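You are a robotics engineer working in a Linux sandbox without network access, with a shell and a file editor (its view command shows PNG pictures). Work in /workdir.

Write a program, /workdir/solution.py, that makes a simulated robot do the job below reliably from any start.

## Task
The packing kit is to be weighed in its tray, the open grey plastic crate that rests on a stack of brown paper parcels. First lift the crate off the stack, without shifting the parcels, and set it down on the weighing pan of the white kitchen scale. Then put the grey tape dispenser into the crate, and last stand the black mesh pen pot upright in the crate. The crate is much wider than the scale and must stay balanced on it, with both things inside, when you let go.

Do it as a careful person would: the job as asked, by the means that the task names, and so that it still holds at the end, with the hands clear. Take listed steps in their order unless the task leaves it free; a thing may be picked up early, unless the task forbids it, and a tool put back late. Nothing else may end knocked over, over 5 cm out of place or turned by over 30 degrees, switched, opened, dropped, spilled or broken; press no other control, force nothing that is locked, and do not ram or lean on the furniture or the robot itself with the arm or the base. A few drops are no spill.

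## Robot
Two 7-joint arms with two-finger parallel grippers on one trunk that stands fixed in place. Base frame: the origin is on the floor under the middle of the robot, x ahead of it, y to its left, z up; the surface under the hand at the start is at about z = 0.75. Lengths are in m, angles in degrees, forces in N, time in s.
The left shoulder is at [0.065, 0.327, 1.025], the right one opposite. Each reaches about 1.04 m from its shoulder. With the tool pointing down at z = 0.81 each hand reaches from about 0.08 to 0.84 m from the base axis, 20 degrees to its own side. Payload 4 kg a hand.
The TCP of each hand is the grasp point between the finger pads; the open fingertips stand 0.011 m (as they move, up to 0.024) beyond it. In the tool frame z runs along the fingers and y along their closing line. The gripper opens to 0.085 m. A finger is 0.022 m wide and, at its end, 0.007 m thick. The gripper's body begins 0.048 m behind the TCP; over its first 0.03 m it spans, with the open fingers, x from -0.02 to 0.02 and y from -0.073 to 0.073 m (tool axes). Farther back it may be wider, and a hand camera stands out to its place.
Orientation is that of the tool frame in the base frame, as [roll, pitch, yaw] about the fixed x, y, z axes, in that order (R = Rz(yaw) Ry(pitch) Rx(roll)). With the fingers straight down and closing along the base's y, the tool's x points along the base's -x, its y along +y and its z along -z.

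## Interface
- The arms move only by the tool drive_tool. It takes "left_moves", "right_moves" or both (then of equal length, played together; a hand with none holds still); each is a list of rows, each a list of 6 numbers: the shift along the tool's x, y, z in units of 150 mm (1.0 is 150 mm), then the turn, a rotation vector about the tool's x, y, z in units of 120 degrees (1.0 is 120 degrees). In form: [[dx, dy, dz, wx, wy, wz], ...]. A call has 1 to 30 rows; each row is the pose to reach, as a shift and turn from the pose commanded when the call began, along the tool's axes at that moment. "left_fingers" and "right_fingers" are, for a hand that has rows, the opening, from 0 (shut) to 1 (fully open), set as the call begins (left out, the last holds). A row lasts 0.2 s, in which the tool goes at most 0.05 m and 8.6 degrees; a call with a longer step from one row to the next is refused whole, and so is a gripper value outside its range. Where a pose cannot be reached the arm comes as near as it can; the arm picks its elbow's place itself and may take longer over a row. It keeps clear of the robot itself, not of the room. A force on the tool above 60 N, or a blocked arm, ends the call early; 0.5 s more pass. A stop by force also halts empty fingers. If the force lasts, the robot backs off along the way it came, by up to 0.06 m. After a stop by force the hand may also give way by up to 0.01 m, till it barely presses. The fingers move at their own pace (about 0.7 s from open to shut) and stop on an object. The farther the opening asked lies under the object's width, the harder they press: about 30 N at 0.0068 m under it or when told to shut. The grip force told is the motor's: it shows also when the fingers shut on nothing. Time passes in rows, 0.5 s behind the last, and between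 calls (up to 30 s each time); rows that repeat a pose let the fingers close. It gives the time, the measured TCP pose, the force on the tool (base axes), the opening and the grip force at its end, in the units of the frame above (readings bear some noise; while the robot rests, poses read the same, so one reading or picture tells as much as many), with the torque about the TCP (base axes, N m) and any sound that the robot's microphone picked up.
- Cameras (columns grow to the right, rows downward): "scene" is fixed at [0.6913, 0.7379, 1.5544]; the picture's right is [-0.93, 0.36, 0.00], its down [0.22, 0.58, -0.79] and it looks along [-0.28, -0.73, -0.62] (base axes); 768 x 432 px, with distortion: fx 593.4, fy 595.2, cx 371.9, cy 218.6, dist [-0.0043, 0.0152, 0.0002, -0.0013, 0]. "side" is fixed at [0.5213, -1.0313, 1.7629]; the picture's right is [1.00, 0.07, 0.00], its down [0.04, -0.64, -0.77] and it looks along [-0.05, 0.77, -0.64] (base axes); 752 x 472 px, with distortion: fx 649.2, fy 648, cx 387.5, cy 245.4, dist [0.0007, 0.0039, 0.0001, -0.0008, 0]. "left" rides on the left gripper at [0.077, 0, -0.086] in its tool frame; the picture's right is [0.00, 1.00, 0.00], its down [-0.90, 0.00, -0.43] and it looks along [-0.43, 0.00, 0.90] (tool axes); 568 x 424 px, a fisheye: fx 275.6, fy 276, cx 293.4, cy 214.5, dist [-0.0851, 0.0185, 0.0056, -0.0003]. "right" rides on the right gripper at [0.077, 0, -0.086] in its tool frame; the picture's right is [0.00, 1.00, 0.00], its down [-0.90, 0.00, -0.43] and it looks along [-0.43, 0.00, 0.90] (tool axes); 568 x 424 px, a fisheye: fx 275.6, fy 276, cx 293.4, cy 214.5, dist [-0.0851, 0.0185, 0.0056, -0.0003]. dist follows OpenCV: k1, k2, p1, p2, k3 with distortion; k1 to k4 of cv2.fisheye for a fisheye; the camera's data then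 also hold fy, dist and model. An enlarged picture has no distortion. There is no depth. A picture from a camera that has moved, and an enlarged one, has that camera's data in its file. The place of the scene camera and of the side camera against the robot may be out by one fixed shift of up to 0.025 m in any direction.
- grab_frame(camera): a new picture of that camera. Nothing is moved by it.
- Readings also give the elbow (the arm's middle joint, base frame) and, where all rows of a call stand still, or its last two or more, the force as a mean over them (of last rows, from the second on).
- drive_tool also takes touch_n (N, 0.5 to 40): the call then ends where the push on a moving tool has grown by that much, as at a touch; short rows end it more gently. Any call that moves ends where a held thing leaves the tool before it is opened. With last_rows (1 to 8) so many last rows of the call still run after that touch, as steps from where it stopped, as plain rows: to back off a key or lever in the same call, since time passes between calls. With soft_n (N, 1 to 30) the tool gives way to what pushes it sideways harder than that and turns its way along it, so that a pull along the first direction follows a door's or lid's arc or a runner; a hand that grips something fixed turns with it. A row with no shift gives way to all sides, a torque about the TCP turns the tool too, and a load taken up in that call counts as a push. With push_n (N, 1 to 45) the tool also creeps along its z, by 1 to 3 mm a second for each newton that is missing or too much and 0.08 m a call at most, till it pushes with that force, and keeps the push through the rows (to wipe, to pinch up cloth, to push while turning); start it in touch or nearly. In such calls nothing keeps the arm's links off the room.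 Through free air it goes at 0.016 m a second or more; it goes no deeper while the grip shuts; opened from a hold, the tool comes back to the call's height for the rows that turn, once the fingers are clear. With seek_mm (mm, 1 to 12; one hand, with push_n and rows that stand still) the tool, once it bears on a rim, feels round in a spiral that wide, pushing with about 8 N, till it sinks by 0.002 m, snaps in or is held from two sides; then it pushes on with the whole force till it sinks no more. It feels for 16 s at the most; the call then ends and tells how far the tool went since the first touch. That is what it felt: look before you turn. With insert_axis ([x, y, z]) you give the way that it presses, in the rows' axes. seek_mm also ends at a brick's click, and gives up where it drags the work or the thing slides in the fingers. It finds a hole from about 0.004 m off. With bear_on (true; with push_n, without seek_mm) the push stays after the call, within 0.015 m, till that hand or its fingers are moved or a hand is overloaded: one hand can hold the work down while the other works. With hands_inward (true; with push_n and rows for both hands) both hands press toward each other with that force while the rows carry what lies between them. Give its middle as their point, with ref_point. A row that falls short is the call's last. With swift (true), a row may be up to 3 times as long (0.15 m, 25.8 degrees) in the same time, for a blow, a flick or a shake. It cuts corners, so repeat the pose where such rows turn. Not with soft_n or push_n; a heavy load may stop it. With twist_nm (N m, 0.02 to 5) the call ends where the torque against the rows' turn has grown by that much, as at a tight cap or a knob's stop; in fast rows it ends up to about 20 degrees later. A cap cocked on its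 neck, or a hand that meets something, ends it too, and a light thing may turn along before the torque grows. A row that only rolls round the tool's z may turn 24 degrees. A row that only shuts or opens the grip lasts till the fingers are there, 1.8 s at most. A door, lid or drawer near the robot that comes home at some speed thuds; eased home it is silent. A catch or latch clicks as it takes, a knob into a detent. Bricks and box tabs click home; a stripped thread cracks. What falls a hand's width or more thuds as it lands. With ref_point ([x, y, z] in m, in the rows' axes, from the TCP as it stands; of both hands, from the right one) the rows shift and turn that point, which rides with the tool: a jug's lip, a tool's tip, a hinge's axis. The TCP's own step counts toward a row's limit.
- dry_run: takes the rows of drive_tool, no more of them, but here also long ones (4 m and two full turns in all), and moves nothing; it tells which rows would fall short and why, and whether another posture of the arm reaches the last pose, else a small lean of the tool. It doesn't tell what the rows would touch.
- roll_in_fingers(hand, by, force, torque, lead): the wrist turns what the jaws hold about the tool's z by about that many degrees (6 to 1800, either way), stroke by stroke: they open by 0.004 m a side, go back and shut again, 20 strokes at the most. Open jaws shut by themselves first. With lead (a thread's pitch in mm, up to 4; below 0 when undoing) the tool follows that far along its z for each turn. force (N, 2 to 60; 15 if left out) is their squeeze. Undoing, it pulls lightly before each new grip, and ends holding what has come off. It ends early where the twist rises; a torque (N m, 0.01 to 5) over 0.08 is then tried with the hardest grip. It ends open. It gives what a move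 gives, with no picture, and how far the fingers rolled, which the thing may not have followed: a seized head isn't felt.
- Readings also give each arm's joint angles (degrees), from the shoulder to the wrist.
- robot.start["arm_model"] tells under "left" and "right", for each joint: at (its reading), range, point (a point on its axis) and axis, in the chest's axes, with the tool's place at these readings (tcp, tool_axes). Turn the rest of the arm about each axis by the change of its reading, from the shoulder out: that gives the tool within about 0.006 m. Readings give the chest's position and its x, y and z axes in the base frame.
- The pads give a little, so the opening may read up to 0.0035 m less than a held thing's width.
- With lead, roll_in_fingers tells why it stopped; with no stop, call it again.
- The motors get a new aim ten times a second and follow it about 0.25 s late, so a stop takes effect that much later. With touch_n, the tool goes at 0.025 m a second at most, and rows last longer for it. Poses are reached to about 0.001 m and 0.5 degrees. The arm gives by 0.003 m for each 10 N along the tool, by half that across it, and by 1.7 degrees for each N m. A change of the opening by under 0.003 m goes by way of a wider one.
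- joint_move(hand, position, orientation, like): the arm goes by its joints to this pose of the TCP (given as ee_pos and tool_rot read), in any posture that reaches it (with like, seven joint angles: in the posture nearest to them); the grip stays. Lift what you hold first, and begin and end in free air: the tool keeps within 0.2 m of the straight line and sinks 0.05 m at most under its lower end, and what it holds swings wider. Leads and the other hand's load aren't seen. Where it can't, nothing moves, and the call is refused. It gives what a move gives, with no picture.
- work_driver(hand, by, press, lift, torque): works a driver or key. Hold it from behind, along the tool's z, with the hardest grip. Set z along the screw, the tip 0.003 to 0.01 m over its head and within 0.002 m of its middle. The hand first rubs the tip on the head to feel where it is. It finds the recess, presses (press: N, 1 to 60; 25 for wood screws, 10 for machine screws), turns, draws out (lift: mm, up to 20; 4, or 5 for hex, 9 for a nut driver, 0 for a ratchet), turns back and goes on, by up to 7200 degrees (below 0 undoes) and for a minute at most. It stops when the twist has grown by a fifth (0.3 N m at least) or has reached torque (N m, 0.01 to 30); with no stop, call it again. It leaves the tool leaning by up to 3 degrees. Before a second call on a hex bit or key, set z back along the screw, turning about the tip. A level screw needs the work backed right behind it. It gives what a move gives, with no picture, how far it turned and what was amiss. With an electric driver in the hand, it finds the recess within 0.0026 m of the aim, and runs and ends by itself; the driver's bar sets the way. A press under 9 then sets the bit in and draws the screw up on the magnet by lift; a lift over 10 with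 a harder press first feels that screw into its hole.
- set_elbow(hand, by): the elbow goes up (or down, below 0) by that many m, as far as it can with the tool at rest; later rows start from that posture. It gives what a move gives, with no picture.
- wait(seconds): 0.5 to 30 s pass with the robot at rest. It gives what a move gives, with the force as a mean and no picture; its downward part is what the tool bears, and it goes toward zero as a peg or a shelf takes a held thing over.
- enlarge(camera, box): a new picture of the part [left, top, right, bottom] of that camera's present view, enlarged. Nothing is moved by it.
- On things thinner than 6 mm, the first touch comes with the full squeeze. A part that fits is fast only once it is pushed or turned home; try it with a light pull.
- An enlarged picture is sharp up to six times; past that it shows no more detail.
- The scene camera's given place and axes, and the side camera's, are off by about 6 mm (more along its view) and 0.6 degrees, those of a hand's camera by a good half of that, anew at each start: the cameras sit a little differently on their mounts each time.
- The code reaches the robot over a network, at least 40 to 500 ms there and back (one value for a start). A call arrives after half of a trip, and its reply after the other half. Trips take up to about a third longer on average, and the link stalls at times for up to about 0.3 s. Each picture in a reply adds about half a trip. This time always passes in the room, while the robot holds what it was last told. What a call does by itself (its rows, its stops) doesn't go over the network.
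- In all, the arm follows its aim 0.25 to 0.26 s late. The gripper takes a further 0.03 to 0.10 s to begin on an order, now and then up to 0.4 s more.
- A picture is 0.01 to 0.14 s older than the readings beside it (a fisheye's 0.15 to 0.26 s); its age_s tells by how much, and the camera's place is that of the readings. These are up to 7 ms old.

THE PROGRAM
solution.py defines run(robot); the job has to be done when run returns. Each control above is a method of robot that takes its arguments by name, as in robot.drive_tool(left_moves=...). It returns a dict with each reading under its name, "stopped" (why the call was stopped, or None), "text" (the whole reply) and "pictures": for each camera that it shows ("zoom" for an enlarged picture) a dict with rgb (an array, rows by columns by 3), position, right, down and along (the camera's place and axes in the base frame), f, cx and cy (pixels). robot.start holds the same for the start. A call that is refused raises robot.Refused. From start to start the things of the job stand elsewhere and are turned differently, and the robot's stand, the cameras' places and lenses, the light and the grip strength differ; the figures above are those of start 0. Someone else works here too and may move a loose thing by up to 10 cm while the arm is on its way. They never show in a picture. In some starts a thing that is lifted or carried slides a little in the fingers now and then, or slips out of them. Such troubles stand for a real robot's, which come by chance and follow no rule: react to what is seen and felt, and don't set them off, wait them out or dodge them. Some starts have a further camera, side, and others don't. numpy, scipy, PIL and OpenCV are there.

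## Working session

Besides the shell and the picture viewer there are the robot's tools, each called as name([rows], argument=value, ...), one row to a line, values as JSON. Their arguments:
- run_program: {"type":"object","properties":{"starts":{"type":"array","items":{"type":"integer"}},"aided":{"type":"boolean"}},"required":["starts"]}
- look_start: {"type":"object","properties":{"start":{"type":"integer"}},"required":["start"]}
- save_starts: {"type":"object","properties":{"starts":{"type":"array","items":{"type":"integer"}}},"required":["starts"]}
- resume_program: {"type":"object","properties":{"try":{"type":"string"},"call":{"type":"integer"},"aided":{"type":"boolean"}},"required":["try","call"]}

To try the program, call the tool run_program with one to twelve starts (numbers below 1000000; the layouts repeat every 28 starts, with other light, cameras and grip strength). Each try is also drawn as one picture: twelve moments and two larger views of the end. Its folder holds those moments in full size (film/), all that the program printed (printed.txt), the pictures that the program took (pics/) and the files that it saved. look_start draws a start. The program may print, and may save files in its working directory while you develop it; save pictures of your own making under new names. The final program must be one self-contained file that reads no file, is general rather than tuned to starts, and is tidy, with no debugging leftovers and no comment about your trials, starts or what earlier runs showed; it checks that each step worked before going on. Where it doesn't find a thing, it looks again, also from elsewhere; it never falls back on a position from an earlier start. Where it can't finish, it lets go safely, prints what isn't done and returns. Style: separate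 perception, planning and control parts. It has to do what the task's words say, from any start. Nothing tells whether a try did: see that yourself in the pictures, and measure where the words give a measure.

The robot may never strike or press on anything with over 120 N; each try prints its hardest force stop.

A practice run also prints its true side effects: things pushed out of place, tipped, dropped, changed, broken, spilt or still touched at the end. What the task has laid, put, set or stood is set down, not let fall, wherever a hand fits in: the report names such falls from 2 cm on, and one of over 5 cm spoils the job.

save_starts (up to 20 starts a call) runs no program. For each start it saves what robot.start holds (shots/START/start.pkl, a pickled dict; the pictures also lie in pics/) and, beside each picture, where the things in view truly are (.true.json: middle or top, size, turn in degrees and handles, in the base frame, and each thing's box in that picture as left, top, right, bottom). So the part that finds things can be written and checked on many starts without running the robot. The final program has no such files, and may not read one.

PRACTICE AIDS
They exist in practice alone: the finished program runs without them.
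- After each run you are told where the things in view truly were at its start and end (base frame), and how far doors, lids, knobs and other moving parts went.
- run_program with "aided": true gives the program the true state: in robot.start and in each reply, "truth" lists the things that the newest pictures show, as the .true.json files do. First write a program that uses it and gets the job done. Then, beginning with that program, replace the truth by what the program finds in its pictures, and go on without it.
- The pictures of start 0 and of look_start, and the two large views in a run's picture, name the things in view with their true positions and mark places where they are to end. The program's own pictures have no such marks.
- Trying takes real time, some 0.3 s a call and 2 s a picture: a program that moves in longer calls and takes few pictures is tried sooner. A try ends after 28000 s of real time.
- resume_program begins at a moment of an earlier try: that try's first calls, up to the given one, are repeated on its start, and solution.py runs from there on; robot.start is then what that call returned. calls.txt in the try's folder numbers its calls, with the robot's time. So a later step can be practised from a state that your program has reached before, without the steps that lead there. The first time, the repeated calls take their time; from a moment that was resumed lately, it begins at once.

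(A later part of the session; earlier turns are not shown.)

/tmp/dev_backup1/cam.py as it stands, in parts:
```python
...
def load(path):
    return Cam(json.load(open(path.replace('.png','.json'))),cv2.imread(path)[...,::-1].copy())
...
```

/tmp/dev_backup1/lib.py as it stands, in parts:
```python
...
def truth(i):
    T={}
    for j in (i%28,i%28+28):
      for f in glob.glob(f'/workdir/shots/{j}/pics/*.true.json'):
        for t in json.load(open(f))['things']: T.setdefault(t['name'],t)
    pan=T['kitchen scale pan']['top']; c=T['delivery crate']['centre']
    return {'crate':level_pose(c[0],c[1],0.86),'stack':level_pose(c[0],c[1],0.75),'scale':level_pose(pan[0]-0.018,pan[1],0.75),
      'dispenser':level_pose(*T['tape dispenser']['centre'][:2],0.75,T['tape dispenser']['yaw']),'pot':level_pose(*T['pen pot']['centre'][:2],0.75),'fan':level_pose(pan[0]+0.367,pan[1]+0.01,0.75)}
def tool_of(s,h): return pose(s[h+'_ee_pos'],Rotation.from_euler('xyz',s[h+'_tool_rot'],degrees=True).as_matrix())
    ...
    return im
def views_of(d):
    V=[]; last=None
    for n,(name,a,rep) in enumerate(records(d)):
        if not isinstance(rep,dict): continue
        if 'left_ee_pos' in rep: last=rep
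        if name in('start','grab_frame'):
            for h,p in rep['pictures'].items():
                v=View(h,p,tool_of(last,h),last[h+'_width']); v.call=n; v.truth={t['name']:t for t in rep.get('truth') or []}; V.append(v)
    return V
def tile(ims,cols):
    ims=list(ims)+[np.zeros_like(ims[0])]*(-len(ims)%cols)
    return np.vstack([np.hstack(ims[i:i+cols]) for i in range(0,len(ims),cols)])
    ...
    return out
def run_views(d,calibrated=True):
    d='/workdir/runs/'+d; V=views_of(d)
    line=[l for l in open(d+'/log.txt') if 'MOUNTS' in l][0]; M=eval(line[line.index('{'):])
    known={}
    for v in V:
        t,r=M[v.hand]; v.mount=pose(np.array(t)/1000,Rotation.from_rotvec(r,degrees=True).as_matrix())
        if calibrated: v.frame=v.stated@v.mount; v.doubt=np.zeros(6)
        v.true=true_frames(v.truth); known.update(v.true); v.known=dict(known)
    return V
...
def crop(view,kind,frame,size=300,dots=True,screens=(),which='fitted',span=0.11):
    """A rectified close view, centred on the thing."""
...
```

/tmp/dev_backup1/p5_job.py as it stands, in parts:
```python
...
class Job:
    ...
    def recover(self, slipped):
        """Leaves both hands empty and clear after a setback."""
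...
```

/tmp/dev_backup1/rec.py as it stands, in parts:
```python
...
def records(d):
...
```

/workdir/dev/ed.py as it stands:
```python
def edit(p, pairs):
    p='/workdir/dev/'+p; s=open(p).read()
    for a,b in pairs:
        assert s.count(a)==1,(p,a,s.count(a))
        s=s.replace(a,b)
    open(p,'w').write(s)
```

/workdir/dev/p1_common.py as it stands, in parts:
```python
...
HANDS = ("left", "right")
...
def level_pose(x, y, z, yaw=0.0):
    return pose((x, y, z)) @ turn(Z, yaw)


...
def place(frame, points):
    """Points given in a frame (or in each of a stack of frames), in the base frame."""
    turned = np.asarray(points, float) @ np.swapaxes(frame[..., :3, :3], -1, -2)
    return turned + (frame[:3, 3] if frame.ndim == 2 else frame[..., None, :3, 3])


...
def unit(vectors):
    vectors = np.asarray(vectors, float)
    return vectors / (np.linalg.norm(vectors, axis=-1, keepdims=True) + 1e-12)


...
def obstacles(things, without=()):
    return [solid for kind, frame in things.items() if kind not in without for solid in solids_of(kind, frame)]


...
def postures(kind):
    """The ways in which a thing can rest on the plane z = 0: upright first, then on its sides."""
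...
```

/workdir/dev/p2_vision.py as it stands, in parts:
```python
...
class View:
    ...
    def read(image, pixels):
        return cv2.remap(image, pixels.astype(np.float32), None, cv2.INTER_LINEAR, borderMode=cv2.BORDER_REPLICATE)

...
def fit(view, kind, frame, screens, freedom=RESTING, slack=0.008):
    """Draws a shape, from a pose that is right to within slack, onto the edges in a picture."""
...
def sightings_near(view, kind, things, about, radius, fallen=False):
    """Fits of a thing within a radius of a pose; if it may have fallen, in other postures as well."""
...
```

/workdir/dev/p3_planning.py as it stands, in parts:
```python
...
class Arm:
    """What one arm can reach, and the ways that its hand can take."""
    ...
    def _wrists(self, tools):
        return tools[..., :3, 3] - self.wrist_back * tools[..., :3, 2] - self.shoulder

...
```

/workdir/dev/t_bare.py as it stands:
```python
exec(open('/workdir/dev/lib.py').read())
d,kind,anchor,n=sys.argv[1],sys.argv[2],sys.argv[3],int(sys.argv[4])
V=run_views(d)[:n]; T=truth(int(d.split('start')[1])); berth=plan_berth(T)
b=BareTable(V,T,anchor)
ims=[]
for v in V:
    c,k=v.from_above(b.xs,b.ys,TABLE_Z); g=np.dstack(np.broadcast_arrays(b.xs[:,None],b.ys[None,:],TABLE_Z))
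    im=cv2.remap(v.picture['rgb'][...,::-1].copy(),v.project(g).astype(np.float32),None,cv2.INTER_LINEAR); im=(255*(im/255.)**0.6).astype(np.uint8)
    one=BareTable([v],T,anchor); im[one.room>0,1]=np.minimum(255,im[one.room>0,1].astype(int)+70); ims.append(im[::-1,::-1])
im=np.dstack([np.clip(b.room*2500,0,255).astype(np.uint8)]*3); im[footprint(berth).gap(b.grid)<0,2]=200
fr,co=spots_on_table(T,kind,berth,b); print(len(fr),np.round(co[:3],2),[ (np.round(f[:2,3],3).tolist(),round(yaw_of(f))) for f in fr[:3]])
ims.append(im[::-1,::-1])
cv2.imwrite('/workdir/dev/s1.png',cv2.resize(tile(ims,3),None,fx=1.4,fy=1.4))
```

View /workdir/dev/s1.png

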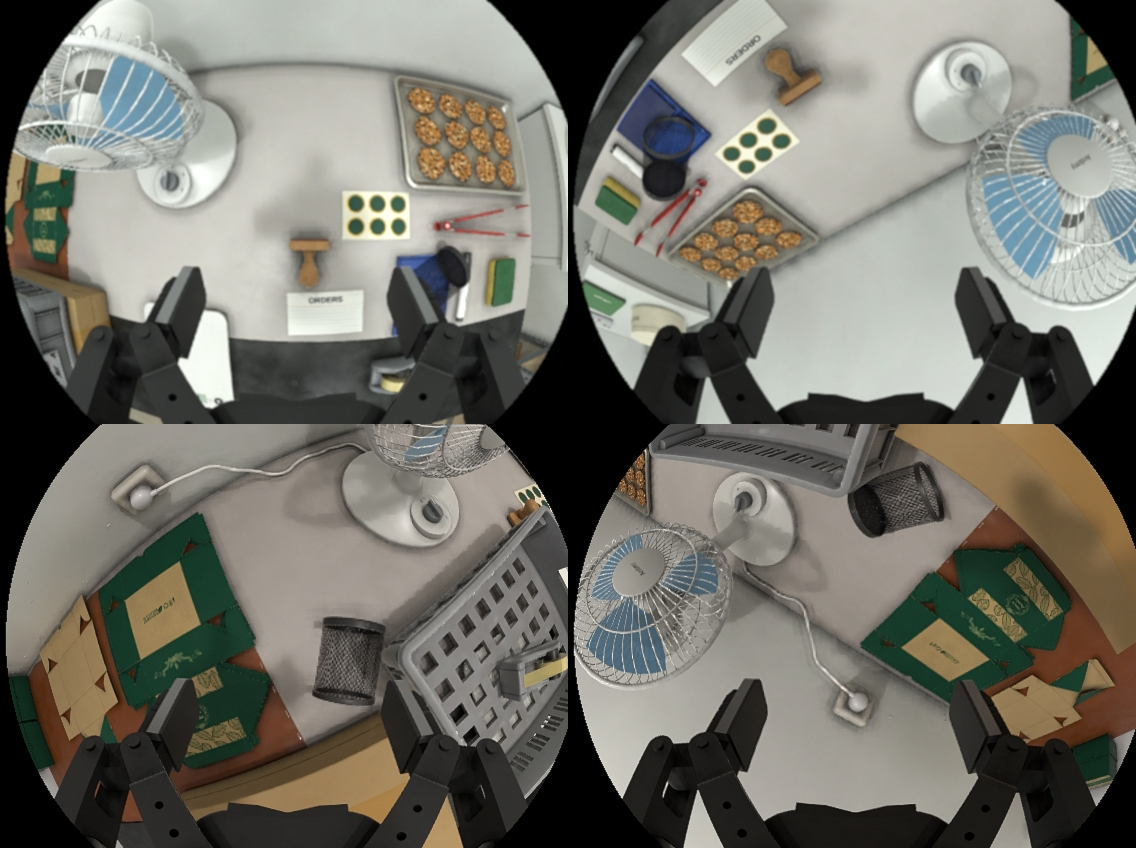

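```bash
cd /workdir
cat dev/rec.py; python3 - <<'E'
exec(open('/workdir/dev/lib.py').read())
rows=[]
for d in sorted(glob.glob('/workdir/runs/012_*'))+sorted(glob.glob('/workdir/runs/010_*')):
    f=open(d+'/record.pkl','rb'); arms=None
    while True:
        try: name,a,r=pickle.load(f)
        except EOFError: break
        if name=='start': arms={h:Arm(h,r) for h in HANDS}
        if name!='drive_tool' or not isinstance(r,dict): continue
        for h in HANDS:
            if h+'_moves' not in a: continue
            A=arms[h]; t=tool_of(r,h); w=A._wrists(t); L=np.linalg.norm(w)
            ca=np.clip((A.forearm**2+L*L-A.upper_arm**2)/(2*A.forearm*L),-1,1)
            up=unit(Z-w[2]*w/L/L); fore=ca*w/L-np.sqrt(1-ca*ca)*up
            rows.append((np.degrees(np.arccos(fore@t[:3,2])),r[h+'_joint angles'][5]))
rows=np.array(rows); print(len(rows),arms['left'].upper_arm,arms['left'].forearm,arms['left'].wrist_back)
for lo in range(20,130,10):
    m=(rows[:,0]>=lo)&(rows[:,0]<lo+10)
    if m.any(): print(lo,m.sum(),np.percentile(rows[m,1]-rows[m,0],[0,50,95,100]).round(1))
for i in range(28):
    T=truth(i); print(i,np.round(T['pot'][:2,3]-T['scale'][:2,3],2),end='; ')
E
```

```text
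import pickle, glob, cv2, numpy as np
def records(d):
    out=[]
    with open(d+'/record.pkl','rb') as f:
        while True:
            try: name,a,rep=pickle.load(f)
            except EOFError: break
            if isinstance(rep,dict):
                for p in (rep.get('pictures') or {}).values(): p['rgb']=cv2.imdecode(p['rgb'],cv2.IMREAD_COLOR)
            out.append((name,a,rep))
    return out
1149 0.4208327458741774 0.31439600824437963 0.3095004038769578
20 53 [-20.8   0.3   2.7   2.8]
30 127 [-39.6  -0.    2.5   8.3]
40 223 [-24.8   1.1   8.8  13.6]
50 93 [-22.    1.5  10.8  14.5]
60 187 [-5.3  2.7 12.6 12.7]
70 190 [-5.   5.4 10.5 18. ]
80 100 [-1.1  1.9 11.4 16.5]
90 142 [-0.1  0.5  7.2 11.5]
100 7 [0.1 0.3 4.9 6.8]
110 3 [0.3 0.4 0.4 0.4]
120 6 [-3.5 -3.3 -3.1 -3.1]
0 [0.33 0.26]; 1 [0.2  0.14]; 2 [0.21 0.25]; 3 [0.41 0.23]; 4 [0.18 0.16]; 5 [0.29 0.23]; 6 [0.18 0.27]; 7 [0.23 0.22]; 8 [0.25 0.26]; 9 [0.2  0.15]; 10 [0.33 0.24]; 11 [0.18 0.18]; 12 [0.34 0.26]; 13 [0.25 0.27]; 14 [0.26 0.23]; 15 [0.21 0.2 ]; 16 [ 0.21 -0.  ]; 17 [0.39 0.25]; 18 [0.18 0.23]; 19 [0.25 0.25]; 20 [ 0.21 -0.01]; 21 [0.24 0.29]; 22 [0.34 0.23]; 23 [0.33 0.29]; 24 [0.17 0.25]; 25 [0.19 0.22]; 26 [0.38 0.26]; 27 [0.32 0.28]; 
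```

```bash
cd /workdir; python3 - <<'E'
exec(open('/workdir/dev/ed.py').read())
edit('rec.py',[("def records(d):","def records(d,upto=10**6):"),("        while True:","        while len(out)<=upto:")])
edit('lib.py',[("def views_of(d):","def views_of(d,upto=10**6):"),("enumerate(records(d))","enumerate(records(d,upto))"),("def run_views(d,calibrated=True):","def run_views(d,calibrated=True,upto=10**6):"),("V=views_of(d)\n","V=views_of(d,upto)\n")])
edit('t_bare.py',[("run_views(d)[:n]","run_views(d,upto=70)[:n]")])
E
python3 dev/t_bare.py 012_start25 pot pot 5
```

```text
496 [1.71 1.71 1.71] [([0.925, 0.12], 180), ([0.925, 0.12], -90), ([0.925, 0.12], 90)]
```

View /workdir/dev/s1.png

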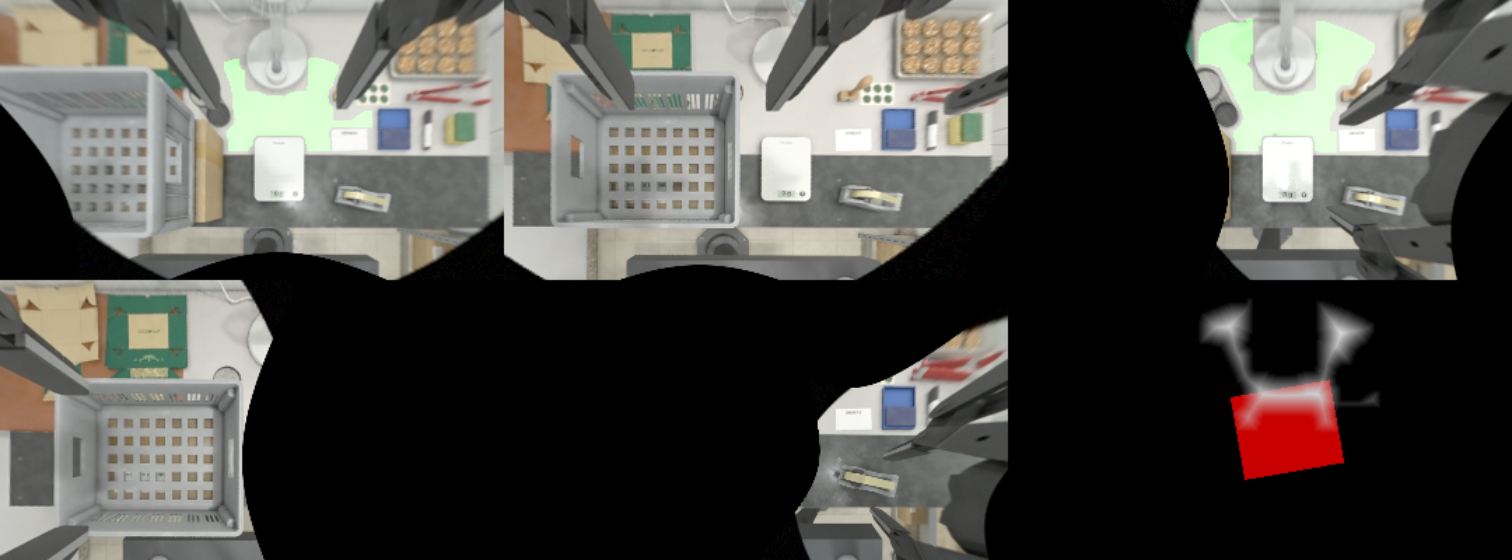

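```bash
cd /workdir; grep "recognise" runs/012_start9/log.txt | tail -4 | cut -c1-200; python3 - <<'E'
exec(open('/workdir/dev/lib.py').read())
V=[v for v in run_views('012_start9') if v.call in (114,117)]
T=V[0].known; T['stack']=truth(9)['stack']; T['fan']=truth(9)['fan']; T.pop('pot')
scr=obstacles(T); ims=[]
for v in V:
    for yaw in (144,-36,150,-30):
        f=level_pose(0.689,0.136,0.75,yaw)@postures('pot')[1]
        s=fit(v,'pot',f,scr); print(v.call,yaw,round(s.score,2),round(s.seen,2),np.round(place(s.frame,[(0,0,.049)]),3),np.round(s.frame[:3,2],2))
        if yaw in(150,-30): ims+=[crop(v,'pot',s.frame,400,screens=scr,span=0.08)]
    t=time.time(); S=list(sightings_near(v,'pot',T,level_pose(0.8,0.15,0.9),0.35,True)); print(time.time()-t)
    for s in sorted(S,key=lambda s:-s.merit)[:4]: print('   ',round(s.score,2),round(s.seen,2),np.round(place(s.frame,[(0,0,.049)]),3),np.round(s.frame[:3,2],2))
cv2.imwrite('/workdir/dev/s1.png',tile(ims,4))
E
```

```text
[114  254.0]   recognise <view left 114> pot (0.7247,0.1666,0.9896 y-33.9 t0.0) 0.5000 -> None 1.8s
[114  254.0]   recognise <view left 114> pot (0.8212,0.1478,0.8891 y-33.9 t0.3) 0.3500 -> None 18.4s
[117  279.9]   recognise <view left 117> pot (0.6710,0.1702,1.0274 y-33.9 t0.0) 0.5000 -> None 1.8s
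[117  279.9]   recognise <view left 117> pot (0.8212,0.1478,0.8891 y-33.9 t0.3) 0.3500 -> <pot (0.7293,0.1067,0.7900 y143.7 t90.0) 0.78/0.35> 17.3s
114 144 0.72 0.36 [[0.688 0.136 0.79 ]] [-0.81  0.59  0.  ]
114 -36 0.56 0.28 [[0.688 0.136 0.79 ]] [ 0.8 -0.6  0. ]
114 150 0.72 0.36 [[0.688 0.136 0.79 ]] [-0.81  0.59  0.  ]
114 -30 0.56 0.28 [[0.688 0.136 0.79 ]] [ 0.8 -0.6  0. ]
20.28537154197693
    0.56 0.28 [[0.688 0.136 0.79 ]] [ 0.8 -0.6  0. ]
    0.38 0.16 [[ 0.543 -0.092  0.829]] [0. 0. 1.]
    0.36 0.16 [[ 0.578 -0.124  0.82 ]] [0.4  0.92 0.  ]
    0.39 0.13 [[ 0.548 -0.11   0.82 ]] [-0.18  0.98  0.  ]
117 144 0.78 0.36 [[0.69  0.136 0.79 ]] [-0.81  0.59  0.  ]
117 -36 0.55 0.23 [[0.689 0.136 0.79 ]] [ 0.82 -0.58  0.  ]
117 150 0.78 0.36 [[0.69  0.136 0.79 ]] [-0.81  0.59  0.  ]
117 -30 0.55 0.23 [[0.689 0.135 0.79 ]] [ 0.81 -0.58  0.  ]
19.443809032440186
    0.78 0.36 [[0.69  0.136 0.79 ]] [-0.81  0.59  0.  ]
    0.57 0.19 [[0.618 0.189 0.79 ]] [ 0.8 -0.6  0. ]
    0.38 0.15 [[0.675 0.107 0.79 ]] [-0.95  0.31  0.  ]
    0.31 0.15 [[0.742 0.44  0.79 ]] [0.95 0.31 0.  ]
```

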